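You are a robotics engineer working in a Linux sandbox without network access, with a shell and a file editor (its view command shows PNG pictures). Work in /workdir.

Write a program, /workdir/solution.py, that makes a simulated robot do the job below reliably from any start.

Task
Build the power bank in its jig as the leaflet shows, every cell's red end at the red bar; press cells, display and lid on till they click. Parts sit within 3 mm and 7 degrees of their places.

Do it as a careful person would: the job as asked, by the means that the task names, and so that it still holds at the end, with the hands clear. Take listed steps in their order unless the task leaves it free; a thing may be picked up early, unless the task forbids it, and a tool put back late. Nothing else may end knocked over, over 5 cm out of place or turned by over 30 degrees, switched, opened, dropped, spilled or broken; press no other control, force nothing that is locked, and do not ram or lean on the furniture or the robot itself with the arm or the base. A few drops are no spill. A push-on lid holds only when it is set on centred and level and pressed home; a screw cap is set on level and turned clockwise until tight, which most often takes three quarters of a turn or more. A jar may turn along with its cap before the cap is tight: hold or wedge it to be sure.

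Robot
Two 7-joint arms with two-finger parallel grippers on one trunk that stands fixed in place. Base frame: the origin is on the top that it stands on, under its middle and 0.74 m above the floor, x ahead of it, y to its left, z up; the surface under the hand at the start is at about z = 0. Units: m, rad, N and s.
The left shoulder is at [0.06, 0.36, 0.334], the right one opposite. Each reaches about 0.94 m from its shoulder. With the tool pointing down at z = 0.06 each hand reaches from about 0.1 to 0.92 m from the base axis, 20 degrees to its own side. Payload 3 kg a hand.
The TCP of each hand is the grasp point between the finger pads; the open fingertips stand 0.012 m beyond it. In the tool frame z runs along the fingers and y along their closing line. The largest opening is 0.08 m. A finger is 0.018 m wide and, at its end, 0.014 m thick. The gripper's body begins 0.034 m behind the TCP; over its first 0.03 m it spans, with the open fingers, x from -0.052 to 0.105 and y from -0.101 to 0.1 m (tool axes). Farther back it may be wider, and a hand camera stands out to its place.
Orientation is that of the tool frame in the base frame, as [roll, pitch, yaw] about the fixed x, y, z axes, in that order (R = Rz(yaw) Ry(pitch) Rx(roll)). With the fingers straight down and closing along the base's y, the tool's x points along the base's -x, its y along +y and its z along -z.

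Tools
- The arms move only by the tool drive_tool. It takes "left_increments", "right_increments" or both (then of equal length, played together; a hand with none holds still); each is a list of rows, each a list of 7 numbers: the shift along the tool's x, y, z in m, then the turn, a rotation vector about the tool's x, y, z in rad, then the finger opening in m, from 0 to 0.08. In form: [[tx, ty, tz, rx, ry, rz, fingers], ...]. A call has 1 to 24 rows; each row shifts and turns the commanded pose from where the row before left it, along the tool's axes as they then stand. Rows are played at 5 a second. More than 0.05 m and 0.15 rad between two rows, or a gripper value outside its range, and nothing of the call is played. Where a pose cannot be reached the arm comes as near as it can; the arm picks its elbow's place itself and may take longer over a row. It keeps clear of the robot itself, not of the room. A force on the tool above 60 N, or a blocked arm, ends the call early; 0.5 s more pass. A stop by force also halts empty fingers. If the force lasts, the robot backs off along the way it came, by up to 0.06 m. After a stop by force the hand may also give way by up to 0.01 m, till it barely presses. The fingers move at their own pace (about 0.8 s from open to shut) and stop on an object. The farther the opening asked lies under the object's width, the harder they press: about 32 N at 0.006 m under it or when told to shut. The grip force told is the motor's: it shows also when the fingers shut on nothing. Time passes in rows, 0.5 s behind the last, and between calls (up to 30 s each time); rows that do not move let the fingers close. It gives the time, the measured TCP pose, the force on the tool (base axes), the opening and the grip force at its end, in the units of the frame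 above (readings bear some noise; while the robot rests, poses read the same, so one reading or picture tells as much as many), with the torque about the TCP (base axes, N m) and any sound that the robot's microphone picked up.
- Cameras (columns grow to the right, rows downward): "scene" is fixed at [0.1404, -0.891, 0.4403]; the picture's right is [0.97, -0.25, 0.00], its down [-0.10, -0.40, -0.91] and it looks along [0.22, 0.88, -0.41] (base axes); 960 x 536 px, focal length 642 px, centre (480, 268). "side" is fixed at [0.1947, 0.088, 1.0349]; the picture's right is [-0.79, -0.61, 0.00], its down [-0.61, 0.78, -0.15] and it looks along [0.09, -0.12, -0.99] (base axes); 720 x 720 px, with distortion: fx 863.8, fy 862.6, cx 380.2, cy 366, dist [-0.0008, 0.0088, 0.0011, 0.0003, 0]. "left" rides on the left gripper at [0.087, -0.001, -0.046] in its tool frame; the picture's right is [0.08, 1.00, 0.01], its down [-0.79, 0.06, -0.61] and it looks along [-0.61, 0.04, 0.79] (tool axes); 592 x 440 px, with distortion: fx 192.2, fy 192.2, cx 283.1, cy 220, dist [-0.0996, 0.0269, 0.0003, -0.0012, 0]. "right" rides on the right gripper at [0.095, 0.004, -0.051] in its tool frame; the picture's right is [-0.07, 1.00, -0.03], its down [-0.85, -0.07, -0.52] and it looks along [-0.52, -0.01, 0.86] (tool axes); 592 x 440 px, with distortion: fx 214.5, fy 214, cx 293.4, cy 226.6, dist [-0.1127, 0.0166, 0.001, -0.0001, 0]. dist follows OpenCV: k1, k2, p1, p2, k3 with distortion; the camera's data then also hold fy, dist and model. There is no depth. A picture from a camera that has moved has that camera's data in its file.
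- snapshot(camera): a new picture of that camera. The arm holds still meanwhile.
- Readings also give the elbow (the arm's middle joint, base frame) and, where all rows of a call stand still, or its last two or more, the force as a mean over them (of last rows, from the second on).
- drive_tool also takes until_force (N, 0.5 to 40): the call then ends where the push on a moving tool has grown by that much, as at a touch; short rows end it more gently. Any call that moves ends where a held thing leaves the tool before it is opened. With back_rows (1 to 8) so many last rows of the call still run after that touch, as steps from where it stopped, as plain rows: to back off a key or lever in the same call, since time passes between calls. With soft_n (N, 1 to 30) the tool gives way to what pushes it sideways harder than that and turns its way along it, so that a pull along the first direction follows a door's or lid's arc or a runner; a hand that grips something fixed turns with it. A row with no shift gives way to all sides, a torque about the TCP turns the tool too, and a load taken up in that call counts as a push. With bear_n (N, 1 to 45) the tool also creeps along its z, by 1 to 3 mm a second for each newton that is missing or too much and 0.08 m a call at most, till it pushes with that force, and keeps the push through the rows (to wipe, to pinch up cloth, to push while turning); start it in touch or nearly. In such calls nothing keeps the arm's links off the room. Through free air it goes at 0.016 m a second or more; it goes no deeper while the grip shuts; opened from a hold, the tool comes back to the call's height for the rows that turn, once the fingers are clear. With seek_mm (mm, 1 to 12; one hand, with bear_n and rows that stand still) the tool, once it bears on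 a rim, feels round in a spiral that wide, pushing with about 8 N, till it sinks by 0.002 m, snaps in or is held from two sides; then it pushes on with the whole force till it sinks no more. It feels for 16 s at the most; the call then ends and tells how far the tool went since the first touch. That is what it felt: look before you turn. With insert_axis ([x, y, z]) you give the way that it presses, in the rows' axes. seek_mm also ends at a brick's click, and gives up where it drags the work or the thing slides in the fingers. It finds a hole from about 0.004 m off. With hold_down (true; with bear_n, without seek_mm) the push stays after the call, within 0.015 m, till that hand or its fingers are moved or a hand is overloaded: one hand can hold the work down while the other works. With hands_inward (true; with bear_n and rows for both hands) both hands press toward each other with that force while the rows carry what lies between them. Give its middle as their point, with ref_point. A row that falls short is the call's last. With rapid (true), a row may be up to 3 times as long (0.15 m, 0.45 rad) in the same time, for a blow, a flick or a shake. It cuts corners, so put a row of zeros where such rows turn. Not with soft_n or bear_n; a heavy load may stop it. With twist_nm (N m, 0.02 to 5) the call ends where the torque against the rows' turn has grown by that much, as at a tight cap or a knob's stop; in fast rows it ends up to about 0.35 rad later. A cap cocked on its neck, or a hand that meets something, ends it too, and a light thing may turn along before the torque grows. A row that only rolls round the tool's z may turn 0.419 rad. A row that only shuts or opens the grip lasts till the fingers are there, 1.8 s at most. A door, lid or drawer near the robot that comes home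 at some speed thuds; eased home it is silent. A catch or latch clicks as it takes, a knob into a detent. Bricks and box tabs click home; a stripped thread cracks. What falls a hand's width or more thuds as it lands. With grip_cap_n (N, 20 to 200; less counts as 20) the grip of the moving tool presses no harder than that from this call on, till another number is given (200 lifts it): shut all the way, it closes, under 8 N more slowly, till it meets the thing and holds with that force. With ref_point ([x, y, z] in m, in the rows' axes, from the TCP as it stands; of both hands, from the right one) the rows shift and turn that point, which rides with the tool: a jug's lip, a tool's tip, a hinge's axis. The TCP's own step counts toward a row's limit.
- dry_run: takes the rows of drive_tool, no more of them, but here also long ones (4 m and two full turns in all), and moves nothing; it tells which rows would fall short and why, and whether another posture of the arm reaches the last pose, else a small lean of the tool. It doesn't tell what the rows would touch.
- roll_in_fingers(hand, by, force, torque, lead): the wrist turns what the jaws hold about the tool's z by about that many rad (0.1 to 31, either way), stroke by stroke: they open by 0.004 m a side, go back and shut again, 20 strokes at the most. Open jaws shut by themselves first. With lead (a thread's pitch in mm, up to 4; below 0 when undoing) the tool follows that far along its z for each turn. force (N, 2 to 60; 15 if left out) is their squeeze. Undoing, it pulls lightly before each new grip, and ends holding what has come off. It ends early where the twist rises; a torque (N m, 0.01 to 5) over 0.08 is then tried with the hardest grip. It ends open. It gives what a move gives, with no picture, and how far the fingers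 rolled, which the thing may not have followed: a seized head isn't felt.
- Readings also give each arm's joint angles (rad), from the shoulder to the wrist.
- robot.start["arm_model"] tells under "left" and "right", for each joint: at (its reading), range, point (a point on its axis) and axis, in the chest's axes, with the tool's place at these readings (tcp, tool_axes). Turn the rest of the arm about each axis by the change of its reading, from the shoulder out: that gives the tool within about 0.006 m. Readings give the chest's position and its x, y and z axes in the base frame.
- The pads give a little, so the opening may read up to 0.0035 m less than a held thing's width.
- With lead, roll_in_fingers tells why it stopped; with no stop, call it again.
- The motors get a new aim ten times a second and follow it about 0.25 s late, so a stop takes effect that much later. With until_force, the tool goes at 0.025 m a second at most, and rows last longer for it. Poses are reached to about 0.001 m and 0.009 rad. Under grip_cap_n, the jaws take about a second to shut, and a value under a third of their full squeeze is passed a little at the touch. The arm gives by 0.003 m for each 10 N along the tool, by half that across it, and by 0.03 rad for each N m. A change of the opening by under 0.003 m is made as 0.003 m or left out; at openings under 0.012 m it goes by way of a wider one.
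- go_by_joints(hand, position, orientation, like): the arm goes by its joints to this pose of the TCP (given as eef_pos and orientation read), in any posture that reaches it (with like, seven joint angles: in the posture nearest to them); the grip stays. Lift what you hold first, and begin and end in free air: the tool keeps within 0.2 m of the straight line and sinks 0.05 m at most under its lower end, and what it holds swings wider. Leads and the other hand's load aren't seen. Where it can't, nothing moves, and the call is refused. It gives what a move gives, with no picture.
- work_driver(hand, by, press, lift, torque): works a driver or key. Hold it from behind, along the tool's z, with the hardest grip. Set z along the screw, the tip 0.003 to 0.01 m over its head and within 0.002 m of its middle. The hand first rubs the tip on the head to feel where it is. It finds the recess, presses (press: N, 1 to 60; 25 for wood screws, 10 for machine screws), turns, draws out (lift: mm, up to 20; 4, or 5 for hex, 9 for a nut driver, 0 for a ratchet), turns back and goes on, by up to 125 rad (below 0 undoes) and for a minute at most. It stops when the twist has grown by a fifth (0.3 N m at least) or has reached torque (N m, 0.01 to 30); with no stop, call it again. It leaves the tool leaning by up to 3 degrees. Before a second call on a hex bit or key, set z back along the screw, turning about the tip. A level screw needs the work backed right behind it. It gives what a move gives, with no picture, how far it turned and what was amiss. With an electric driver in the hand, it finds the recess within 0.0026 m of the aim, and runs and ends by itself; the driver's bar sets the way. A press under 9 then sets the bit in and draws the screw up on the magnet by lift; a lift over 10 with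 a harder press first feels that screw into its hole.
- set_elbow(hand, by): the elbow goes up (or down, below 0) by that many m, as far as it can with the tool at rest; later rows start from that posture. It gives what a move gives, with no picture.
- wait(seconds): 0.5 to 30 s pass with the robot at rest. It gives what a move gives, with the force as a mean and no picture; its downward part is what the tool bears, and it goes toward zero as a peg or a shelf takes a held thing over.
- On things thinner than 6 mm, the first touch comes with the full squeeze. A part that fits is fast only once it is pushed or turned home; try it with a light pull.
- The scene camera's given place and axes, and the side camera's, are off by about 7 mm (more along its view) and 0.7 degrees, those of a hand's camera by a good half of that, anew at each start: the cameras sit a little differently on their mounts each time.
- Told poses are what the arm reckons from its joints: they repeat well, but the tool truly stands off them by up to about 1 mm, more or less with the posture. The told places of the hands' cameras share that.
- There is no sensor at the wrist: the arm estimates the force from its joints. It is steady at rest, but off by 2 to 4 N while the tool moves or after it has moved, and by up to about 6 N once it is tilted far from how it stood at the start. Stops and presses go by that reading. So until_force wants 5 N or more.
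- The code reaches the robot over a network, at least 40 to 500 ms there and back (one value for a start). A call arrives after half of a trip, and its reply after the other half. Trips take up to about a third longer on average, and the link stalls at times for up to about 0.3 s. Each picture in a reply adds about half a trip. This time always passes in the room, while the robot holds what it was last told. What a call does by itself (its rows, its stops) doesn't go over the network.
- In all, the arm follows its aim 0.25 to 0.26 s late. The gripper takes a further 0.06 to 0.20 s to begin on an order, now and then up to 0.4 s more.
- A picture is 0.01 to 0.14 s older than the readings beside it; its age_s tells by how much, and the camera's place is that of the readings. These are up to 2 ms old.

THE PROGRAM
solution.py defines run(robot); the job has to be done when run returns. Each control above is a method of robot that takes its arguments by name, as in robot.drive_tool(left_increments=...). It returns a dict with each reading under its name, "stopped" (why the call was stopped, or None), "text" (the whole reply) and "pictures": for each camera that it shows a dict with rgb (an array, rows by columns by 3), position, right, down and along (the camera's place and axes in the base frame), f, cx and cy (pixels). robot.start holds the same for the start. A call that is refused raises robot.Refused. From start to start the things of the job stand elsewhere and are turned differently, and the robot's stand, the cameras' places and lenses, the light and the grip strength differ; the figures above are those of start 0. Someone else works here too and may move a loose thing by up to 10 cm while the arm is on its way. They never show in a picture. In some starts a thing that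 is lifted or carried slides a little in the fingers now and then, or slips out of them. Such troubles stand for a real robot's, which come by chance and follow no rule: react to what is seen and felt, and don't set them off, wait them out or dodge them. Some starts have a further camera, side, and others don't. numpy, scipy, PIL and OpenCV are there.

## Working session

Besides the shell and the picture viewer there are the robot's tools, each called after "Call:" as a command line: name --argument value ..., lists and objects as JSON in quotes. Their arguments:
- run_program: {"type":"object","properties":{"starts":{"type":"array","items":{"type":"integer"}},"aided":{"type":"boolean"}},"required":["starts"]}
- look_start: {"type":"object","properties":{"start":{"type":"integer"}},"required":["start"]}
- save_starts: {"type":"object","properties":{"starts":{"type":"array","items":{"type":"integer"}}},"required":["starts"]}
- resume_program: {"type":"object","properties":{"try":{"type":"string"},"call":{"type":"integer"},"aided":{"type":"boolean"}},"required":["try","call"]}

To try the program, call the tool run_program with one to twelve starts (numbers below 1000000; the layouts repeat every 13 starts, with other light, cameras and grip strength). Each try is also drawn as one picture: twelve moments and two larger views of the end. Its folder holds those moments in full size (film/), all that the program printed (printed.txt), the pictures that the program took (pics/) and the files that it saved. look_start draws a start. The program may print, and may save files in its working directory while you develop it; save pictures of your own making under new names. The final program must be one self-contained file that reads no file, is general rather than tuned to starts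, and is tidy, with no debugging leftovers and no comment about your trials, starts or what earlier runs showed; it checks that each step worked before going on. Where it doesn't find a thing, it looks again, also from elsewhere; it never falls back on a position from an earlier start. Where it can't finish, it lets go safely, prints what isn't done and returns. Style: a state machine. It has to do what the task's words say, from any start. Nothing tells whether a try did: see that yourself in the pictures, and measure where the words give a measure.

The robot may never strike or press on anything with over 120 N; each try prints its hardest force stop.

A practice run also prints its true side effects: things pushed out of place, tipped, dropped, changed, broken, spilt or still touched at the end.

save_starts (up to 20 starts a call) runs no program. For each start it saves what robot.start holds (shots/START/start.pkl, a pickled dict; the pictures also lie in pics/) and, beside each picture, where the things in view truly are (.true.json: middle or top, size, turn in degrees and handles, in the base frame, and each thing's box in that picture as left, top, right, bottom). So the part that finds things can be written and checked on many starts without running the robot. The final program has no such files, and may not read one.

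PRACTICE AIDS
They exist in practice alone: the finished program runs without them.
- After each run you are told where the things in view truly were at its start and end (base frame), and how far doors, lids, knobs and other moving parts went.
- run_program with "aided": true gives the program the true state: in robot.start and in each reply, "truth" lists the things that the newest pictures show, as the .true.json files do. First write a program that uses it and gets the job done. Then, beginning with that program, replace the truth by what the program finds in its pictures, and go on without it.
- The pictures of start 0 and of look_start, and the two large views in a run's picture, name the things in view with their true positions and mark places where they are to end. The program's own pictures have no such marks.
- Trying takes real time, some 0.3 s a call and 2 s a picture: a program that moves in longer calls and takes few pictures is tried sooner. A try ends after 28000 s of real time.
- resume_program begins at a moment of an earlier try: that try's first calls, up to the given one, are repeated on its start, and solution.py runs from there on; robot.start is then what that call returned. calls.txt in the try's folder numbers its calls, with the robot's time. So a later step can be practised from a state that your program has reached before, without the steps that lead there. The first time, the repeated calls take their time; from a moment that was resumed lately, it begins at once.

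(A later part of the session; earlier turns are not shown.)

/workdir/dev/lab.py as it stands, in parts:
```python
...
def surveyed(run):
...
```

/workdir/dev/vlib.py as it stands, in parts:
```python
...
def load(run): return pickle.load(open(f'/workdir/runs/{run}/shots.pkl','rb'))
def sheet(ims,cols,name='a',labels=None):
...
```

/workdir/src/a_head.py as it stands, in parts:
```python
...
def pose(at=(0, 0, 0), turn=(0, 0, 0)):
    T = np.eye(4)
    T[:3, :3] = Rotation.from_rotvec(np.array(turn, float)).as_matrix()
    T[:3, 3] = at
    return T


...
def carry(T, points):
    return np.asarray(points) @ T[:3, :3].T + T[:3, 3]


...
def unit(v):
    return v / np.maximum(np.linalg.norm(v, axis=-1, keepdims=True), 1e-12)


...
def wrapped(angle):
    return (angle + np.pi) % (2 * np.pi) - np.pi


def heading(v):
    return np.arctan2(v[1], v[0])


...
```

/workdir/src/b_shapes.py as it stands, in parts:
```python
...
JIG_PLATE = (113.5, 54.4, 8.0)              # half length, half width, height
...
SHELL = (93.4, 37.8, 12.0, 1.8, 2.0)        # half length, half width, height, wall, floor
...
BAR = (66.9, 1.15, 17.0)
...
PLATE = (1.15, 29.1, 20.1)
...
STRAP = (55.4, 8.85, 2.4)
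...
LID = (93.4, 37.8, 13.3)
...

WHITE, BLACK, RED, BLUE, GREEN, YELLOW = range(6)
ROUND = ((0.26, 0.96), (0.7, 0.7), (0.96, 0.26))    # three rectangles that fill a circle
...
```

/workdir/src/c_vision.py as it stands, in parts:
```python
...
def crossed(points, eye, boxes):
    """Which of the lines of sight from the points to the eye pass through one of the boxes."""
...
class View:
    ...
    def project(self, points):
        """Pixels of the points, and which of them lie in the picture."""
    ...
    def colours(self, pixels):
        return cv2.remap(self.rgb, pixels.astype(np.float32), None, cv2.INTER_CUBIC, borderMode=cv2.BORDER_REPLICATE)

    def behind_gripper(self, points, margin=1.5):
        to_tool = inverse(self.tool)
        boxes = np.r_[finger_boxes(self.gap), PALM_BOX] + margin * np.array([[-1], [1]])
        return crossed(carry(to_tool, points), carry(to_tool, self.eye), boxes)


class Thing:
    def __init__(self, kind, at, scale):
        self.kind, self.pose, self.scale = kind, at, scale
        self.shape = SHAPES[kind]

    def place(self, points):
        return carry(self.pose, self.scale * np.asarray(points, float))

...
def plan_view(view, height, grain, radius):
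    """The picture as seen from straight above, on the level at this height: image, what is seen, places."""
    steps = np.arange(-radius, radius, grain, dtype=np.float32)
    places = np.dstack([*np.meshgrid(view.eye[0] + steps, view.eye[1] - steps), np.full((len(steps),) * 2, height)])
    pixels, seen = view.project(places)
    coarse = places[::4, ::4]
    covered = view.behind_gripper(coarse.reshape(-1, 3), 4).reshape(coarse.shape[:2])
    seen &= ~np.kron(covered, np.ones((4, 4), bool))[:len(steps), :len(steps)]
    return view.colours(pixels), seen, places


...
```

```bash
cd /workdir && cat dev/lab.py dev/vlib.py dev/xlib.py dev/x3.py dev/t2.py tab.py
```

```text
import glob, pickle, sys, time, os
from vlib import sheet, up, load
for _f in sorted(glob.glob('/workdir/src/*.py')): exec(compile(open(_f).read(),_f,'exec'))
np.set_printoptions(precision=2, suppress=True, linewidth=200)
def mkviews(S,model):
    rigs={h:Rig(model[h],pose((0,0,334))) for h in ('left','right')}
    V=[]
    for s in S:
        v=View(s,rigs[s['hand']],pose(1000*np.array(s['p']),Rotation.from_euler('xyz',s['rpy']).as_rotvec()),s['q'],1000*s['gap']); v.tag=s['tag']; v.truth=s.get('truth'); V.append(v)
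    return V,rigs
def overlay(t,v,others=(),n=400,reach=2,pad=8):
    e=Edges(t,v,reach,others)
    if not e.count: return np.zeros((n,n,3),np.uint8)
    uv=v.project(t.place(e.point))[0]; c=(uv.min(0)+uv.max(0))/2; r=np.ptp(uv,axis=0).max()/2+pad; k=n/(2*r)
    im=cv2.warpAffine(v.raw,np.array([[k,0,n/2-k*c[0]],[0,k,n/2-k*c[1]]]),(n,n),flags=cv2.INTER_CUBIC)
    im=np.clip(im*(230/max(np.percentile(im,99.5),1)),0,255).astype(np.uint8)
    for p,ok in zip(uv,e.agree()): cv2.circle(im,tuple(np.round(16*((p-c)*k+n/2)).astype(int)),20,(0,255,255) if ok else (255,0,255),-1,cv2.LINE_AA,4)
    return im
def show(T): return np.r_[T[:3,3],Rotation.from_matrix(T[:3,:3]).as_euler('xyz',degrees=True)]
def flat(x,y,z,yaw): return pose((x,y,z),(0,0,np.radians(yaw)))
KIND={'power bank shell':'shell','red contact bar':'red bar','black contact bar':'black bar','power bank board':'board','port plate':'port plate','cell strap':'strap','lamp reflector':'reflector','power button':'button','round cell':'cell','charge display':'display','power bank lid':'lid'}
def truth_things(truth):
    sc=[t for t in truth if t['name'] in('power bank shell','power bank lid')][0]['size'][0]*1000/186.8; out=[]
    for t in truth:
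        if t['name'] in KIND:
            th=Thing(KIND[t['name']],flat(*(1000*np.array(t['centre'])),t['yaw']),sc); th.pose[:3,3]-=th.middle-th.pose[:3,3]; th.tilt=t['tilt']; out.append(th)
    return out
def surveyed(run):
    S=load(run); V,rigs=mkviews(S,S[0]['arm_model'])
    for r in rigs.values(): balance_colours(r,V)
    f=f'/workdir/runs/{run}/cal.pkl'
    if not os.path.exists(f):
        P=calibrate_by_landmarks(V,list(rigs.values())); pickle.dump((P,[r.error for r in rigs.values()]),open(f,'wb'))
    P,E=pickle.load(open(f,'rb'))
    for r,e in zip(rigs.values(),E): r.error=e
    for v in V: v.correct()
    return V,rigs,P,truth_things(max((v.truth for v in V),key=lambda tr:sum(t['name'] in KIND for t in tr)))
LAY=[0,1,2,3,5,6,7,8,9,10,11,12]
import numpy as np, cv2, pickle
from scipy.spatial.transform import Rotation as Rot
np.set_printoptions(precision=4, suppress=True, linewidth=200)
def load(run): return pickle.load(open(f'/workdir/runs/{run}/shots.pkl','rb'))
def sheet(ims,cols,name='a',labels=None):
    h=max(i.shape[0] for i in ims); w=max(i.shape[1] for i in ims)
    rows=(len(ims)+cols-1)//cols
    out=np.zeros((rows*h,cols*w,3),np.uint8)
    for k,i in enumerate(ims):
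        if i.ndim==2: i=np.dstack([i]*3)
        i=np.ascontiguousarray(np.clip(i,0,255).astype(np.uint8))
        if labels is not None: cv2.putText(i,str(labels[k]),(3,14),0,0.5,(255,255,0),1)
        out[k//cols*h:k//cols*h+i.shape[0],k%cols*w:k%cols*w+i.shape[1]]=i
    cv2.imwrite(f'/workdir/v/{name}.png',out[...,::-1])
def up(i,k): return cv2.resize(np.ascontiguousarray(i),None,fx=k,fy=k,interpolation=cv2.INTER_CUBIC)
import numpy as np, pickle, time, os, cv2
from scipy.spatial.transform import Rotation as Rot
np.set_printoptions(precision=4, suppress=True, linewidth=200)
DOWN = np.diag([-1.0, 1.0, -1.0])
def Rz(a): return Rot.from_rotvec([0,0,a]).as_matrix()
def tool(yaw=0.0, pitch=0.0, roll=0.0):
    return Rz(yaw) @ DOWN @ Rot.from_rotvec([0,pitch,0]).as_matrix() @ Rot.from_rotvec([roll,0,0]).as_matrix()
class X:
    def __init__(s, robot):
        s.r=robot; s.last=robot.start; s.gap={h:min(0.08,robot.start[h+'_finger_gap']) for h in ('left','right')}; s.n=0; s.shots=[]
    def pose(s,h):
        return np.array(s.last[h+'_eef_pos']), Rot.from_euler('xyz',s.last[h+'_orientation']).as_matrix()
    def move(s,h,p=None,R=None,gap=None,step=0.04,turn=0.14,hold=0,**kw):
        p0,R0=s.pose(h)
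        p=p0 if p is None else np.array(p,float); R=R0 if R is None else R
        if gap is not None: s.gap[h]=gap
        rv=Rot.from_matrix(R0.T@R).as_rotvec()
        n=max(1,int(np.ceil(np.linalg.norm(p-p0)/step)),int(np.ceil(np.linalg.norm(rv)/turn)))
        rows=[]
        for i in range(n):
            Ri=R0@Rot.from_rotvec(rv*i/n).as_matrix()
            rows.append([*map(float,Ri.T@(p-p0)/n),*map(float,rv/n),float(s.gap[h])])
        rows+=[[0,0,0,0,0,0,float(s.gap[h])]]*hold
        for i in range(0,len(rows),24):
            t=time.time()
            s.last=s.r.drive_tool(**{h+'_increments':rows[i:i+24]},**kw)
            s.dt=time.time()-t
            if s.last['stopped']: print('STOP',s.last['stopped']); break
        q,Q=s.pose(h)
        s.err=(q-p,Rot.from_matrix(Q@R.T).as_rotvec())
        return s.last
    def snap(s,h,tag=''):
        r=s.r.snapshot(camera=h)
        d=dict(r['pictures'][h]); d['tag']=tag; d['hand']=h; d['truth']=r.get('truth')
        if h in('left','right'):
            src=r if h+'_eef_pos' in r else s.last
            d['p']=src[h+'_eef_pos']; d['rpy']=src[h+'_orientation']; d['gap']=src[h+'_finger_gap']; d['q']=src[h+'_joint angles']
        s.shots.append(d); return r
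    def cam_at(s,h,target,R,dist):
        p0,R0=np.array(s.r.start[h+'_eef_pos']),Rot.from_euler('xyz',s.r.start[h+'_orientation']).as_matrix()
        c=s.r.start['pictures'][h]; t=R0.T@(c['position']-p0); a=R0.T@c['along']
        return np.array(target)-R@a*dist-R@t
    def save(s): pickle.dump(s.shots,open('shots.pkl','wb'))
def run(robot):
    x=X(robot)
    for h,sg in (('left',1),('right',-1)):
        p,_=x.pose(h); x.move(h,[p[0],p[1],max(p[2],0.32)]); x.move(h,[0.42,p[1],0.33])
    x.move('left',[0.42,0.42,0.33])
    for h,sg in (('right',-1),('left',1)):
        for cx,cy,yaw,pitch in [(0.37,0.50,0,0.45),(0.37,0.35,0,0.45),(0.37,0.20,0,0.45),(0.37,0.05,0,0.45),(0.22,0.02,-0.9,0.45),(0.20,0.13,-0.6,0.55),(0.30,0.28,0,0.58),(0.30,0.48,0,0.58)]:
            R=tool(yaw*sg,pitch); x.move(h,x.cam_at(h,(cx,cy*sg,0.26),R,0),R,hold=2); x.snap(h,'survey')
            if np.abs(x.err[0]).max()>0.003: print(h,cx,cy,x.err)
        for yaw,pitch in [(0.5,0.0),(0.5,0.5),(-0.5,0.5),(-0.5,0),(-1.5,0),(-1.5,0.5),(-2.5,0.3),(-2.5,0)]:
            R=tool(yaw*sg,pitch); x.move(h,x.cam_at(h,(0.31,0,0),R,0.24),R,hold=2); x.snap(h,'orbit')
            if np.abs(x.err[0]).max()>0.003: print(h,yaw,pitch,x.err)
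        x.move(h,[0.42,0.42*sg,0.33],tool(0,0))
    x.shots[0]['arm_model']=robot.start['arm_model']
    x.save()
exec(open('lab.py').read())
ims=[]
for s in (6,8,10,9):
    V,rigs,P,TH=surveyed(f'005_start{s}')
    gx,gy=np.meshgrid(np.arange(660,-60,-1.6),np.arange(680,-680,-1.6),indexing='ij'); G=np.dstack([gx,gy,0*gx+5]); acc=0;n=1e-12
    for v in V:
        uv,ok=v.project(G); ok&=~np.kron(v.behind_gripper(G[::5,::5].reshape(-1,3),5).reshape(G[::5,::5].shape[:2]),np.ones((5,5),bool))
        w=ok*(v.eye[2]/np.linalg.norm(G-v.eye,axis=-1))**16; acc=acc+v.colours(uv)*w[...,None]; n=n+w[...,None]
    im=np.clip(acc/n*1.2,0,255).astype(np.uint8)
    for p in P[P[:,2]>45]: cv2.circle(im,(int((680-p[1])/1.6),int((660-p[0])/1.6)),1,(255,0,255),-1)
    ims.append(im)
sheet(ims,2,labels=(6,8,10,9))
ims=[]
for s,c in ((11,'side'),(4,'scene'),(1,'scene'),(2,'scene'),(3,'scene'),(5,'scene')):
    p=pickle.load(open(f'../shots/{s}/start.pkl','rb'))['pictures'][c]; v=View(p,rigs['left'],np.eye(4),np.zeros(7),0)
    gx,gz=np.meshgrid(np.arange(-150,150,1.),np.arange(260,-40,-1.)); im=v.colours(v.project(np.dstack([gx,0*gx,gz]))[0]).clip(0,255).astype(np.uint8)
    im[10::50,::5]=255; im[::5,::50]=255; ims.append(im); print(s,v.eye)
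sheet(ims,6,'b')
import json,pickle,numpy as np,glob
rows={}
for s in range(20):
    T={}
    best=max((json.load(open(f))['things'] for f in glob.glob(f'shots/{s}/pics/*.true.json')),key=len)
    for t in best: rows.setdefault(t['name'],[]).append((s,t))
for n,l in rows.items():
    print(n)
    if n=='round cell':
        print(' ',sorted({(s,tuple(t['size'])) for s,t in l if s<15}))
        c=np.array([t['centre'] for s,t in l]); print(c.min(0),c.max(0)); continue
    for s,t in l:
        if s<14: print(' ',s,*[int(round(1000*x)) for x in t['centre']],'|',*[int(round(1000*x)) for x in t['size']],'|',int(t['yaw']),t['tilt'],'|',*[int(round(1000*x)) for x in t['foot_top_z']])
```

View /workdir/start0/pics/000_scene.png

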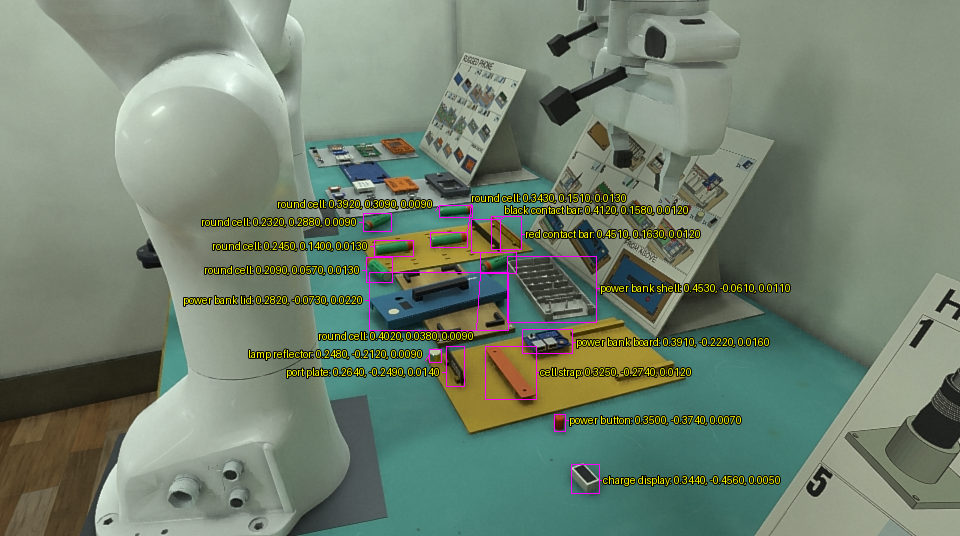

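View /workdir/start0/pics/000_side.png

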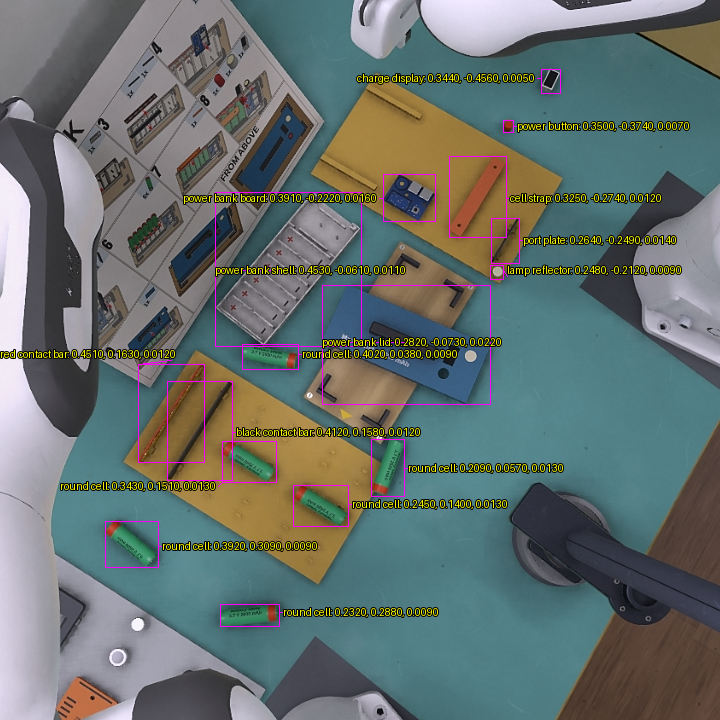

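```bash
cd /workdir/dev && time python t2.py && python - <<'E'
import json,glob
for s in (8,):
    for f in glob.glob(f'/workdir/shots/{s}/pics/*.true.json'):
        d=json.load(open(f)); print(f,d.keys(),[(t['name'],t['centre']) for t in d['things']])
E
ls /workdir/runs/005_start8
```

```text
11 [ -242.22 -1337.24  1044.96]
4 [ 69.83 850.86 366.93]
1 [ 161.23 -992.03  541.22]
2 [125.76 846.59 389.87]
3 [ 260.66 -898.73  480.84]
5 [ 451.47 -909.27  401.27]
/workdir/shots/8/pics/000_side.true.json dict_keys(['time_s', 'things']) [('power bank shell', [0.457, -0.075, 0.008]), ('red contact bar', [0.525, 0.123, 0.009]), ('black contact bar', [0.483, 0.127, 0.009]), ('power bank board', [0.383, -0.238, 0.013]), ('port plate', [0.245, -0.24, 0.011]), ('cell strap', [0.303, -0.279, 0.009]), ('lamp reflector', [0.434, -0.415, 0.001]), ('power button', [0.548, -0.295, 0.003]), ('round cell', [0.467, 0.279, 0.005]), ('round cell', [0.409, 0.134, 0.01]), ('round cell', [0.404, 0.079, 0.01]), ('round cell', [0.337, 0.289, 0.005]), ('round cell', [0.123, 0.15, 0.005]), ('round cell', [0.187, 0.078, 0.005]), ('power bank lid', [0.26, -0.411, 0.014]), ('leaflet', [0.643, 0.011, 0.129])]
/workdir/shots/8/pics/000_scene.true.json dict_keys(['time_s', 'things']) [('power bank shell', [0.457, -0.075, 0.008]), ('red contact bar', [0.525, 0.123, 0.009]), ('black contact bar', [0.483, 0.127, 0.009]), ('power bank board', [0.383, -0.238, 0.013]), ('port plate', [0.245, -0.24, 0.011]), ('cell strap', [0.303, -0.279, 0.009]), ('lamp reflector', [0.434, -0.415, 0.001]), ('power button', [0.548, -0.295, 0.003]), ('round cell', [0.467, 0.279, 0.005]), ('round cell', [0.409, 0.134, 0.01]), ('round cell', [0.404, 0.079, 0.01]), ('round cell', [0.337, 0.289, 0.005]), ('round cell', [0.123, 0.15, 0.005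]), ('round cell', [0.187, 0.078, 0.005]), ('power bank lid', [0.26, -0.411, 0.014]), ('leaflet', [0.643, 0.011, 0.129])]
/workdir/shots/8/pics/000_right.true.json dict_keys(['time_s', 'things']) [('power bank shell', [0.457, -0.075, 0.008]), ('red contact bar', [0.525, 0.123, 0.009]), ('black contact bar', [0.483, 0.127, 0.009]), ('power bank board', [0.383, -0.238, 0.013]), ('port plate', [0.245, -0.24, 0.011]), ('cell strap', [0.303, -0.279, 0.009]), ('lamp reflector', [0.434, -0.415, 0.001]), ('power button', [0.548, -0.295, 0.003]), ('round cell', [0.467, 0.279, 0.005]), ('round cell', [0.409, 0.134, 0.01]), ('round cell', [0.404, 0.079, 0.01]), ('round cell', [0.337, 0.289, 0.005]), ('round cell', [0.123, 0.15, 0.005]), ('round cell', [0.187, 0.078, 0.005]), ('power bank lid', [0.26, -0.411, 0.014]), ('leaflet', [0.643, 0.011, 0.129])]
/workdir/shots/8/pics/000_left.true.json dict_keys(['time_s', 'things']) [('power bank shell', [0.457, -0.075, 0.008]), ('red contact bar', [0.525, 0.123, 0.009]), ('black contact bar', [0.483, 0.127, 0.009]), ('power bank board', [0.383, -0.238, 0.013]), ('port plate', [0.245, -0.24, 0.011]), ('cell strap', [0.303, -0.279, 0.009]), ('lamp reflector', [0.434, -0.415, 0.001]), ('power button', [0.548, -0.295, 0.003]), ('round cell', [0.467, 0.279, 0.005]), ('round cell', [0.409, 0.134, 0.01]), ('round cell', [0.404, 0.079, 0.01]), ('round cell', [0.337, 0.289, 0.005]), ('round cell', [0.123, 0.15, 0.005]), ('round cell', [0.187, 0.078, 0.005]), ('power bank lid', [0.26, -0.411, 0.014]), ('leaflet', [0.643, 0.011, 0.129])]
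cal.pkl
calls.txt
film
film.png
pics
printed.txt
shots.pkl
solution.py
real	0m10.134s
user	0m10.149s
sys	0m0.511s
```

View /workdir/v/a.png

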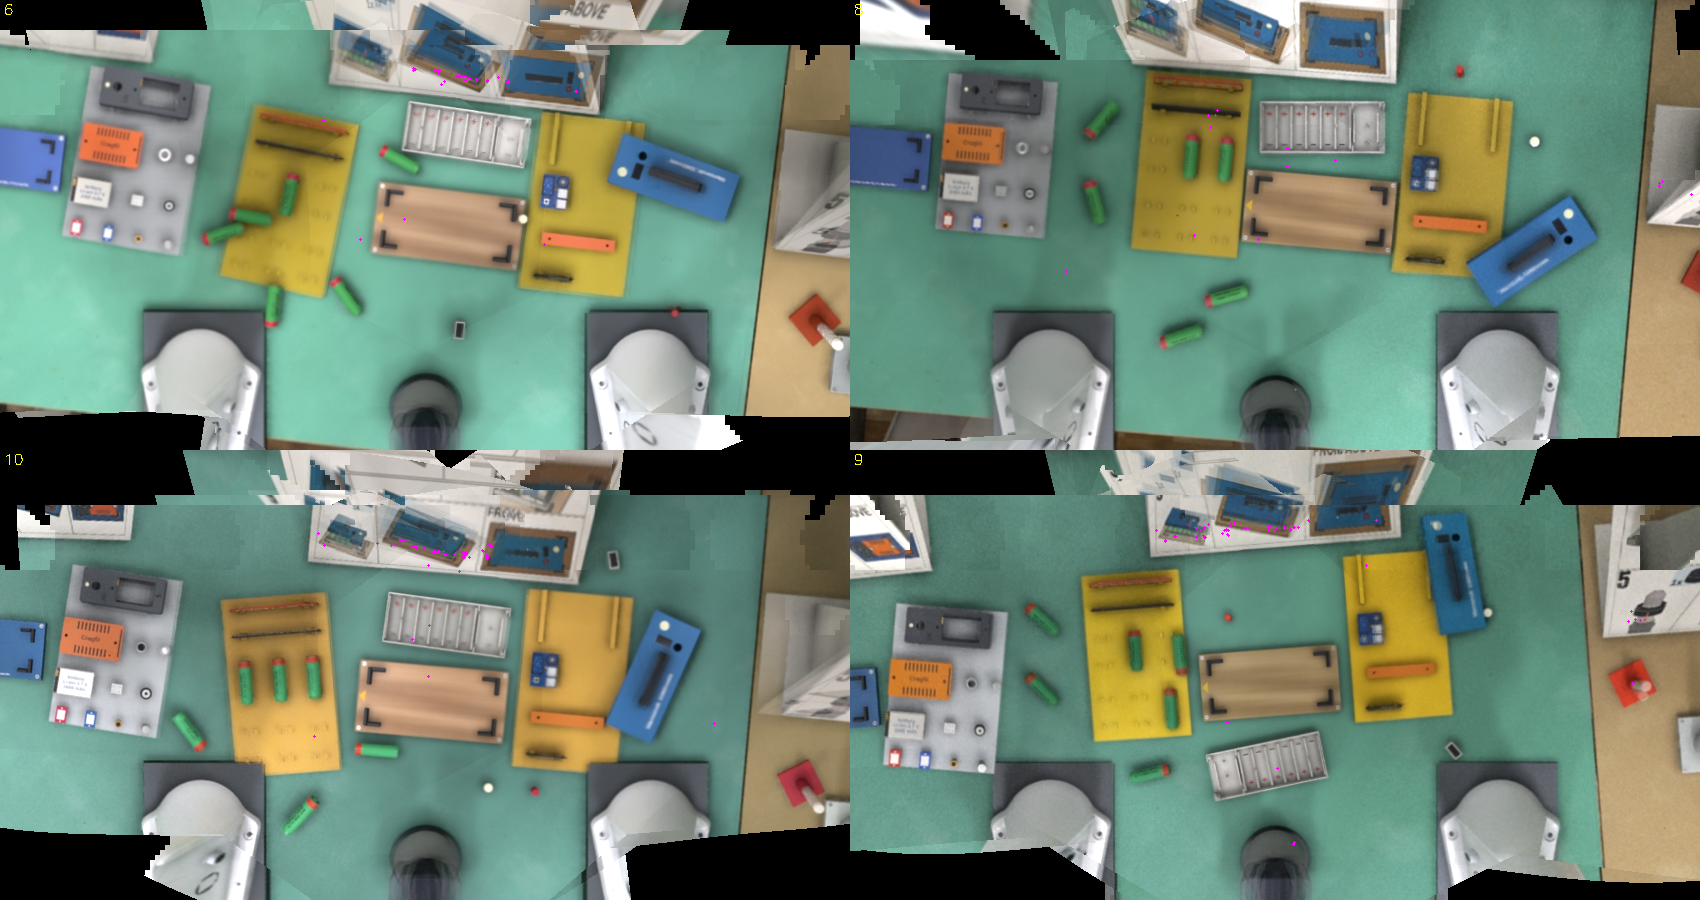

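Call:
save_starts --starts '[21,34,47,1009,130008,910008,130000,910006]'

```text
shots/21: start.pkl, pics/000_scene.true.json, pics/000_right.true.json, pics/000_left.true.json, pics/000_side.true.json
shots/34: start.pkl, pics/000_scene.true.json, pics/000_right.true.json, pics/000_left.true.json, pics/000_side.true.json
shots/47: start.pkl, pics/000_scene.true.json, pics/000_right.true.json, pics/000_left.true.json, pics/000_side.true.json
shots/1009: start.pkl, pics/000_scene.true.json, pics/000_right.true.json, pics/000_left.true.json, pics/000_side.true.json
shots/130008: start.pkl, pics/000_scene.true.json, pics/000_right.true.json, pics/000_left.true.json, pics/000_side.true.json
shots/910008: start.pkl, pics/000_scene.true.json, pics/000_right.true.json, pics/000_left.true.json, pics/000_side.true.json
shots/130000: start.pkl, pics/000_scene.true.json, pics/000_right.true.json, pics/000_left.true.json, pics/000_side.true.json
shots/910006: start.pkl, pics/000_scene.true.json, pics/000_right.true.json, pics/000_left.true.json, pics/000_side.true.json
```

```bash
cd /workdir && python - <<'E'
import json,glob
for s in (8,21,34,47,1009,130008,910008,0,13,130000,6,19,910006):
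    T={}
    for f in glob.glob(f'/workdir/shots/{s}/pics/*.true.json'):
        for t in json.load(open(f))['things']: T[(t['name'],tuple(t['centre']))]=t
    print(s,s%13,' '.join(f"{t['name'].split()[-1]}{[int(round(1000*c)) for c in t['centre']]}"+(f"y{t['yaw']:.0f}t{t['tilt']}" if 'lid' in t['name'] or 'display' in t['name'] else '') for t in sorted(T.values(),key=lambda t:t['name']) if t['name'].split()[-1] in ('lid','display','button','reflector','shell','cell')).replace(', ',','))
E
```

```text
8 8 reflector[434,-415,1] lid[260,-411,14]y-57t2 shell[457,-75,8] button[548,-295,3] cell[467,279,5] cell[409,134,10] cell[404,79,10] cell[337,289,5] cell[123,150,5] cell[187,78,5]
21 8 reflector[434,-415,1] lid[260,-411,14]y-57t2 shell[457,-75,8] button[548,-295,3] cell[462,269,5] cell[409,134,10] cell[404,79,10] cell[337,289,5] cell[123,150,5] cell[169,69,5]
34 8 reflector[434,-415,1] lid[259,-412,14]y-58t2 shell[457,-75,8] button[548,-295,3] cell[438,238,8] cell[409,134,10] cell[404,79,10] cell[337,289,5] cell[123,150,5] cell[166,69,5]
47 8 reflector[434,-415,1] lid[261,-410,14]y-57t2 shell[457,-75,8] button[548,-295,3] cell[462,269,5] cell[409,134,10] cell[404,79,10] cell[337,289,5] cell[123,150,5] cell[177,71,5]
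1009 8 reflector[434,-415,1] lid[260,-411,14]y-57t2 shell[457,-75,8] button[548,-295,3] cell[438,238,8] cell[409,134,10] cell[404,79,10] cell[337,289,5] cell[123,150,5] cell[198,81,5]
130008 8 reflector[434,-415,1] lid[259,-411,14]y-58t2 shell[457,-75,8] button[548,-295,3] cell[438,238,8] cell[409,134,10] cell[404,79,10] cell[337,289,5] cell[123,150,5] cell[164,67,5]
910008 8 reflector[434,-415,1] lid[261,-410,14]y-57t2 shell[457,-75,8] button[548,-295,3] cell[439,238,8] cell[409,134,10] cell[404,79,10] cell[337,289,5] cell[123,150,5] cell[191,79,5]
0 0 display[344,-456,5]y12t0 reflector[248,-212,9] lid[282,-73,22]y-166t0 shell[453,-61,11] button[350,-374,7] cell[392,309,9] cell[343,151,13] cell[402,38,9] cell[232,288,9] cell[245,140,13] cell[209,57,13]
13 0 display[344,-456,5]y12t0 reflector[248,-212,9] lid[282,-73,22]y-166t0 shell[453,-61,11] button[350,-374,7] cell[392,309,9] cell[343,151,13] cell[402,39,9] cell[232,288,9] cell[245,140,13] cell[209,57,13]
130000 0 display[344,-456,5]y12t0 reflector[248,-212,9] lid[282,-73,22]y-166t0 shell[453,-61,11] button[350,-374,7] cell[392,309,9] cell[343,151,13] cell[402,39,9] cell[232,288,9] cell[245,140,13] cell[209,57,13]
6 6 display[130,-55,-5]y85t0 reflector[310,-155,4] lid[374,-397,11]y71t5 shell[446,-65,2] button[158,-399,-3] cell[313,281,4] cell[349,218,4] cell[406,41,0] cell[287,324,3] cell[172,245,2] cell[186,128,0]
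19 6 display[130,-54,-5]y85t0 reflector[310,-155,4] lid[375,-397,11]y71t5 shell[446,-65,2] button[158,-399,-3] cell[315,281,4] cell[349,219,4] cell[393,47,0] cell[286,324,3] cell[172,245,2] cell[196,115,0]
910006 6 display[130,-55,-5]y85t0 reflector[310,-155,4] lid[374,-397,11]y71t5 shell[446,-65,2] button[158,-399,-3] cell[313,281,4] cell[349,218,4] cell[394,47,0] cell[286,324,3] cell[172,245,2] cell[188,122,0]
```

```bash
cd /workdir
python tab.py | awk '/^leaflet/,/^zzz/' | head -16; python tab.py | grep -A14 -E '^(port plate|red contact bar|power bank board)'
```

```text
leaflet
  8 643 11 129 | 423 194 267 | -94 0 | -4 263
red contact bar
  0 451 163 12 | 134 2 17 | -84 0 | 4 21
  1 466 49 7 | 140 2 18 | -87 0 | -1 16
  2 515 235 9 | 128 2 16 | -94 0 | 1 17
  3 504 192 6 | 134 2 17 | -88 0 | -3 14
  4 491 217 3 | 142 3 18 | -91 0 | -6 12
  5 463 232 4 | 129 2 16 | -89 0 | -4 12
  6 462 194 3 | 142 3 18 | -102 0 | -6 12
  7 491 195 4 | 128 2 16 | -87 0 | -4 12
  8 525 123 9 | 143 3 18 | -95 0 | 0 18
  9 447 232 9 | 131 2 17 | -86 0 | 1 18
  10 409 242 5 | 142 3 18 | -85 0 | -3 14
  11 463 221 6 | 133 2 17 | -88 0 | -2 15
  12 398 198 10 | 132 2 17 | -81 0 | 2 18
  13 451 163 12 | 134 2 17 | -84 0 | 4 21
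--
power bank board
  0 391 -222 16 | 40 52 10 | -84 0 | 11 21
  1 381 -331 11 | 41 54 10 | -86 0 | 6 16
  2 380 -129 12 | 38 49 10 | -100 0 | 7 17
  3 416 -187 9 | 40 52 10 | -88 0 | 4 14
  4 375 -154 7 | 42 55 11 | -91 0 | 2 12
  5 369 -146 8 | 38 50 10 | -89 0 | 3 12
  6 354 -207 7 | 42 55 10 | -97 0 | 2 12
  7 357 -197 7 | 38 49 9 | -84 0 | 3 12
  8 383 -238 13 | 42 55 11 | -95 0 | 7 18
  9 374 -151 13 | 39 51 10 | -86 0 | 8 18
  10 309 -190 9 | 42 55 10 | -95 0 | 4 14
  11 371 -157 10 | 39 51 10 | -88 0 | 5 15
  12 391 -264 14 | 39 51 10 | -82 0 | 9 18
  13 391 -222 16 | 40 52 10 | -84 0 | 11 21
port plate
  0 264 -249 14 | 2 58 20 | 6 0 | 4 24
  1 248 -352 9 | 2 61 21 | 4 0 | -1 20
  2 256 -121 11 | 2 56 19 | -10 0 | 1 20
  3 288 -205 8 | 2 59 20 | 2 0 | -3 18
  4 238 -165 5 | 3 62 22 | -1 0 | -6 16
  5 245 -160 6 | 2 56 20 | 1 0 | -4 16
  6 217 -204 5 | 3 62 21 | -7 0 | -6 16
  7 236 -223 6 | 2 56 19 | 6 0 | -4 15
  8 245 -240 11 | 3 62 22 | -5 0 | 0 22
  9 249 -173 11 | 2 57 20 | 4 0 | 1 21
  10 172 -191 7 | 3 62 21 | -5 0 | -3 18
  11 244 -174 8 | 2 58 20 | 2 0 | -2 18
  12 267 -294 12 | 2 58 20 | 8 0 | 2 22
  13 264 -249 14 | 2 58 20 | 6 0 | 4 24
```

```bash
cd /workdir && cat > src/d_find.py <<'E'


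# ---------------------------------------------------------------------------------- finding things

BENCH = (-60, 720, -700, 700)   # x from, to, y from, to of the plan
GRAIN = 1.6


def ramp(value, start, end):
    return np.clip((value - start) / (end - start), 0, 1)


class Plan:
    """The bench from straight above, put together from pictures, as a map for each colour."""

    def __init__(self, views, level):
        x, y = np.meshgrid(np.arange(*BENCH[:2], GRAIN), np.arange(*BENCH[2:], GRAIN), indexing="ij")
        self.places = np.dstack([x, y, np.full_like(x, level)])
        total, weight = np.zeros_like(self.places), np.zeros_like(x)
        for view in views:
            reach = 1.6 * (view.eye[2] - level)
            low, high = self.index(view.eye[:2] - reach), self.index(view.eye[:2] + reach)
            part = np.s_[low[0]:high[0] + 1, low[1]:high[1] + 1]
            places = self.places[part]
            pixels, seen = view.project(places)
            steep = (seen & ~view.covered(places)) * unit(view.eye - places)[..., 2] ** 16
            total[part] += view.colours(pixels) * steep[..., None]
            weight[part] += steep
        self.seen = weight > 0
        self.rgb = np.maximum(total / np.maximum(weight, 1e-30)[..., None], 0).astype(np.float32)
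        self.maps = self.colour_maps()

    def index(self, at):
        cell = np.rint((at - np.array(BENCH[::2], np.float32)) / GRAIN).astype(np.int32)
        return tuple(np.clip(cell[..., k], 0, self.places.shape[k] - 1) for k in range(2))

    def colour_maps(self):
        hue, strength, light = cv2.split(cv2.cvtColor(self.rgb, cv2.COLOR_RGB2HSV))

        def hued(start, end, soft):
            return ramp(np.abs((hue - (start + end) / 2 + 180) % 360 - 180), (end - start) / 2 + soft, (end - start) / 2)

        top = hued(115, 185, 10) * ramp(strength, 0.12, 0.22) * ramp(light, 30, 50)
        blue_share = self.rgb[..., 2] / (self.rgb[..., 1] + 1)
        usual = np.median(blue_share[top > 0.9]) if (top > 0.9).sum() > 5000 else 0.8
        around = cv2.morphologyEx(light, cv2.MORPH_CLOSE, np.ones((15, 15)))
        return {WHITE: ramp(strength, 0.32, 0.2) * ramp(light, 65, 100),
                BLACK: ramp(light / (around + 1), 0.8, 0.55) * self.seen,
                RED: hued(-15, 26, 8) * ramp(strength, 0.4, 0.55) * ramp(light, 45, 70),
                BLUE: hued(198, 235, 10) * ramp(strength, 0.3, 0.45),
                GREEN: top * ramp(blue_share, usual - 0.04, usual - 0.14),
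                YELLOW: hued(35, 58, 6) * ramp(strength, 0.45, 0.58),
                WOOD: hued(12, 50, 10) * ramp(strength, 0.15, 0.25) * ramp(strength, 0.6, 0.5),
                TOP: top}

    def score(self, pattern, at, yaw, scale):
        turn = scale * pose(turn=yaw * Z)[:2, :2].T
        at = np.asarray(at, np.float32)[..., None, :2]
        return sum(weight * self.maps[colour][self.index(at + (points @ turn).astype(np.float32))].mean(-1)
                   for colour, weight, points in pattern)

    def matches(self, pattern, scale, least, yaws=np.radians(np.arange(0, 360, 6))):
        """Places and turns, best first, where the maps look like a pattern."""
        colour, _, points = pattern[0]
        size = np.abs(points).max(0)
        stride = 3 if size.min() > 25 else 2 if size.min() > 10 else 1
        near = cv2.blur(self.maps[colour], (2 * int(size.min() / GRAIN) + 1,) * 2)[::stride, ::stride] > 0.2
        spots = self.places[::stride, ::stride][near]
        scores = np.array([self.score(pattern, spots, yaw, scale) for yaw in yaws])
        best = scores.max(0)
        while len(best) and best.max() > least:
            i = best.argmax()
            yield best[i], spots[i], yaws[scores[:, i].argmax()]
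            best[np.linalg.norm(spots - spots[i], axis=1) < max(12, size.min())] = -1

    def erase(self, thing, colours, margin=2):
        corners = np.array(list(itertools.product(*zip(thing.shape.low - margin, thing.shape.high + margin))))
        outline = cv2.convexHull(np.stack(self.index(thing.place(corners)[:, :2])[::-1], -1))
        for colour in colours:
            cv2.fillConvexPoly(self.maps[colour], outline, 0)


def area(x, y, at=(0, 0)):
    """Points that fill a rectangle of these half sizes."""
    spans = [np.linspace(-half, half, int(np.clip(half / 2 + 1.6, 1, 7))) for half in (x, y)]
    return np.array(list(itertools.product(*spans))) + at


def border(x, y):
    """Points round a rectangle of these half sizes."""
    steps = np.linspace(-0.85, 0.85, 5)
    return np.array([point for side in (1, -1) for s in steps for point in ((side * x, s * y), (s * x, side * y))])


def circle(radius):
    turns = np.arange(12) * np.pi / 6
    return radius * np.c_[np.cos(turns), np.sin(turns)]


def outline(colour, x, y, inset):
    return [(colour, 1, border(max(x - inset, 0), max(y - inset, 0))), (colour, -1, border(x + inset, y + inset))]


PATTERNS = {
    "jig": outline(WOOD, *JIG_PLATE[:2], 6),
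    "lid": outline(BLUE, *LID[:2], 6) + [(BLUE, -0.4, area(30, 0))],
    "shell": outline(WHITE, *SHELL[:2], 5),
    "board": [(BLUE, 0.7, area(8, 20, (-9, 2))), (WHITE, 0.3, area(3, 10, (12, -9))), (BLUE, -1, border(25, 31))],
    "strap": outline(RED, *STRAP[:2], 4),
    "cell": [(GREEN, 0.6, area(5, 22, (0, -6))), (RED, 0.4, area(4, 1, (0, 27))), (GREEN, -0.4, border(13, 37))],
    "red bar": outline(RED, *BAR[:2], 7),
    "black bar": outline(BLACK, *BAR[:2], 7),
    "port plate": outline(BLACK, *PLATE[:2], 7),
    "display": [(BLACK, 0.8, area(3, 8)), (WHITE, 0.4, border(6.5, 12.3)), (BLACK, -0.8, border(10, 16))],
    "reflector": [(WHITE, 1, circle(4)), (WHITE, -1, circle(11)), (BLUE, -0.5, circle(11))],
    "button": [(RED, 1, circle(2.5)), (RED, -1, circle(9)), (WHITE, -0.5, circle(9))],
}
E
python - <<'E'
import re
p='/workdir/src/b_shapes.py'; s=open(p).read()
s=s.replace("WHITE, BLACK, RED, BLUE, GREEN, YELLOW = range(6)","WHITE, BLACK, RED, BLUE, GREEN, YELLOW, WOOD, TOP = range(8)")
open(p,'w').write(s)
p='/workdir/src/c_vision.py'; s=open(p).read()
s=s.replace('''        return crossed(carry(to_tool, points), carry(to_tool, self.eye), boxes)
''','''        return crossed(carry(to_tool, points), carry(to_tool, self.eye), boxes)

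    def covered(self, grid):
        """The same for a fine grid of places."""
        coarse = grid[::4, ::4]
        hidden = self.behind_gripper(coarse.reshape(-1, 3), 4).reshape(coarse.shape[:2])
        return np.kron(hidden, np.ones((4, 4), bool))[:grid.shape[0], :grid.shape[1]]
''')
s=s.replace('''    coarse = places[::4, ::4]
    covered = view.behind_gripper(coarse.reshape(-1, 3), 4).reshape(coarse.shape[:2])
    seen &= ~np.kron(covered, np.ones((4, 4), bool))[:len(steps), :len(steps)]
    return view.colours(pixels), seen, places''','''    return view.colours(pixels), seen & ~view.covered(places), places''')
open(p,'w').write(s)
E
cat > dev/t3.py <<'E'
exec(open('lab.py').read())
for s in map(int,sys.argv[1:]):
    V,rigs,P,TH=surveyed(f'005_start{s}')
    t0=time.time(); plan=Plan(V,6); t1=time.time(); out=[]
    for kind,pat in PATTERNS.items():
        tr=[t for t in TH if t.kind==kind]; o=''
        for n,(sc,at,yaw) in zip(range(len(tr)+1+(kind=='jig')),plan.matches(pat,TH[0].scale,0.25)):
            d=[np.linalg.norm((t.middle-at)[:2]) for t in tr]
            if d and min(d)<10:
                t=tr[np.argmin(d)]; o+=f' {sc:.2f}'+(f'({min(d):.0f},{np.degrees(wrapped(yaw-heading(t.pose[:3,0]))):.0f})' if kind not in('cell','button','reflector') else '')
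            else: o+=f' X{sc:.2f}@{at[0]:.0f},{at[1]:.0f}'
        for t in tr: plan.erase(t,[pat[0][0],BLACK,RED])
        out.append(kind+o)
    print(s,f'{t1-t0:.1f} {time.time()-t1:.1f}',' | '.join(out))
sheet([plan.rgb[::-1,::-1]]+[255*m[::-1,::-1] for m in plan.maps.values()],3)
E
cd dev && python t3.py 0 1 2 3 5 7 8 9 10 11 12 6
```

```text
0 1.6 12.1 jig X0.55@473,-614 X0.54@305,174 | lid 0.95(3,178) X0.35@271,-33 | shell 0.89(1,-179) X0.57@492,-700 | board X0.86@593,23 0.86(1,-6) | strap 0.99(1,-180) X0.71@310,-692 | cell 1.00 1.00 1.00 1.00 0.99 0.97 X0.60@239,297 | red bar 1.00(6,-180) X0.73@310,-698 | black bar 1.00(3,-180) X0.95@50,-606 | port plate 0.99(2,0) X0.95@562,-548 | display X1.14@641,194 1.14(1,0) | reflector X1.00@210,-110 X0.95@338,50 | button 0.97 X0.88@484,602
1 1.3 12.2 jig X0.80@295,-172 X0.45@300,-230 | lid 0.93(6,-179) X0.42@530,-474 | shell X0.74@228,342 0.71(3,178) | board 0.93(3,-4) X0.75@567,-9 | strap 1.00(1,-178) X0.58@474,62 | cell 1.00 1.00 1.00 1.00 1.00 0.99 X0.61@481,-36 | red bar X0.65@468,74 0.64(7,-177) | black bar 0.95(1,-178) X0.93@17,-257 | port plate X1.00@447,337 X1.00@572,-279 | display X1.17@641,-50 X1.05@9,327 | reflector X1.00@580,-463 X0.94@362,-345 | button 0.91 X0.75@521,489
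2 1.3 14.2 jig X0.95@329,39 X0.60@598,-71 | lid 1.00(2,-2) X0.42@593,-71 | shell 0.84(3,179) X0.52@607,610 | board 0.90(2,-2) X0.84@612,202 | strap 1.00(1,178) X0.64@423,599 | cell 1.00 1.00 1.00 1.00 1.00 0.98 X0.60@396,194 | red bar 0.80(7,178) X0.56@522,252 | black bar 0.98(4,178) X0.88@162,-382 | port plate X0.97@673,-497 0.97(5,178) | display 1.08(2,1) X1.05@9,-327 | reflector X1.00@335,-234 1.00 | button X0.99@622,612 X0.94@521,238
3 1.2 17.8 jig X0.90@334,-23 X0.55@50,-662 | lid 0.90(7,178) X0.35@574,-172 | shell 0.70(3,179) X0.48@463,476 | board 0.87(3,-2) X0.84@609,119 | strap 1.00(3,178) X0.63@382,484 | cell 0.83 0.82 0.81 0.78 0.73 0.72 0.55 | red bar 0.75(6,178) X0.57@508,230 | black bar 0.98(5,178) X0.95@164,-383 | port plate 1.00(1,-2) X0.97@609,-137 | display X0.96@407,-615 X0.96@439,-631 | reflector X1.00@524,-303 X0.96@399,-201 | button X0.80@570,631 0.79
5 1.3 11.6 jig X0.95@295,20 X0.55@276,-604 | lid 0.98(3,-1) X0.35@458,-306 | shell 0.82(3,-180) X0.67@238,505 | board 0.92(3,-1) X0.75@561,212 | strap 1.00(2,179) X0.69@334,561 | cell 1.00 1.00 0.99 0.97 0.94 0.94 X0.60@52,138 | red bar 1.00(4,179) 0.71(9,179) | black bar 1.00(4,179) X0.88@20,257 | port plate 1.00(3,-1) X0.98@551,-113 | display 1.16(1,-176) X1.14@644,193 | reflector 1.00 X1.00@324,-295 | button 0.97 X0.84@543,689
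7 1.4 10.9 jig X0.80@329,-23 X0.61@602,-114 | lid 0.96(6,-180) X0.38@598,-191 | shell 0.89(4,-178) X0.63@247,505 | board 0.92(4,0) X0.87@602,126 | strap 1.00(2,-180) X0.69@359,540 | cell 1.00 1.00 1.00 1.00 1.00 1.00 X0.60@188,241 | red bar 0.84(5,177) X0.58@492,218 | black bar 1.00(1,177) X0.95@162,383 | port plate 1.00(3,0) X0.97@500,-609 | display 1.15(3,8) X1.04@482,-596 | reflector 1.00 X1.00@465,-303 | button X0.98@572,590 0.98
8 1.5 10.3 jig X0.98@324,-66 X0.65@22,-676 | lid 0.99(2,-177) X0.40@622,102 | shell 0.73(2,-180) X0.63@377,399 | board 0.90(2,-1) X0.77@618,193 | strap 1.00(2,179) X0.60@305,-268 | cell 1.00 1.00 0.99 0.98 0.96 0.93 X0.60@191,65 | red bar 1.00(7,179) X0.71@532,132 | black bar 1.00(5,179) X0.90@162,-382 | port plate 0.97(1,179) X0.96@305,54 | display X1.04@306,-660 | reflector X1.00@316,-470 1.00 | button 0.81 X0.75@527,62
9 1.4 11.2 jig X0.95@290,6 X0.55@22,-633 | lid 0.78(3,2) X0.40@583,-14 | shell 0.73(6,0) X0.70@185,534 | board 0.92(2,-4) X0.87@554,145 | strap 0.85(1,-178) X0.50@505,641 | cell 1.00 1.00 1.00 1.00 1.00 1.00 X0.60@140,214 | red bar 1.00(3,-178) X0.65@449,246 | black bar 1.00(2,-178) X0.90@191,44 | port plate X1.00@556,620 X0.99@564,-122 | display X1.18@593,185 1.05(1,8) | reflector 1.00 X1.00@537,-258 | button 0.94 X0.78@511,654
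10 1.4 11.6 jig X0.96@257,-9 X0.55@482,-666 | lid 1.00(5,-180) X0.41@535,-52 | shell 0.81(1,2) X0.68@334,-575 | board 0.94(4,-1) X0.78@538,126 | strap 1.00(2,179) X0.59@231,-215 | cell 1.00 1.00 1.00 1.00 1.00 0.99 X0.60@63,212 | red bar 0.99(1,-179) X0.64@409,257 | black bar X1.00@162,375 X0.95@162,-380 | port plate 0.98(5,179) X0.96@162,-422 | display 1.11(3,-176) X1.03@9,327 | reflector X1.00@377,-383 0.93 | button 0.86 X0.80@585,649
11 1.4 11.3 jig X0.91@295,6 X0.54@492,-551 | lid 0.95(6,178) X0.40@415,-201 | shell 0.97(1,178) X0.67@434,-566 | board 0.94(2,-2) X0.80@574,190 | strap 1.00(0,178) X0.70@295,564 | cell 1.00 1.00 1.00 1.00 1.00 1.00 X0.60@110,95 | red bar 1.00(5,178) 0.67(9,178) | black bar 1.00(2,178) X0.96@164,388 | port plate X1.00@558,-87 0.99(3,-2) | display X1.10@426,-582 1.08(0,-180) | reflector 1.00 X1.00@474,-274 | button 1.00 X0.83@526,623
12 1.3 9.7 jig X0.95@300,-76 X0.55@170,-662 | lid 0.73(5,-1) X0.39@588,-100 | shell 0.84(1,177) X0.71@209,409 | board 0.91(3,-2) X0.76@567,81 | strap 1.00(1,178) X0.70@286,484 | cell 0.81 0.80 0.80 0.79 0.71 0.70 0.53 | red bar 0.98(4,177) 0.65(9,177) | black bar X0.95@119,-610 X0.95@132,-609 | port plate 0.99(4,-2) X0.95@82,-614 | display X1.09@631,146 1.07(2,2) | reflector 1.00 X1.00@602,-359 | button 0.99 X0.80@506,481
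6 1.4 12.0 jig X0.90@300,-38 X0.55@502,-695 | lid 1.00(3,1) X0.39@578,-90 | shell 0.88(2,-178) X0.71@353,-604 | board 0.91(4,1) X0.88@542,-140 | strap 1.00(1,-179) X0.60@274,-233 | cell 1.00 1.00 0.99 0.99 0.97 0.94 X0.60@175,118 | red bar 1.00(6,-180) 0.91(7,-180) | black bar 1.00(6,-180) X0.95@164,-386 | port plate X1.00@534,-186 1.00(6,-179) | display 1.09(4,179) X0.95@641,4 | reflector X1.00@383,-316 0.98 | button 0.97 X0.77@617,492
```

```bash
cd /workdir && python -c "
import cv2
a=cv2.imread('v/a.png'); cv2.imwrite('v/a.png',cv2.resize(a,None,fx=0.65,fy=0.65,interpolation=cv2.INTER_AREA))"
```

```text
(no output)
```

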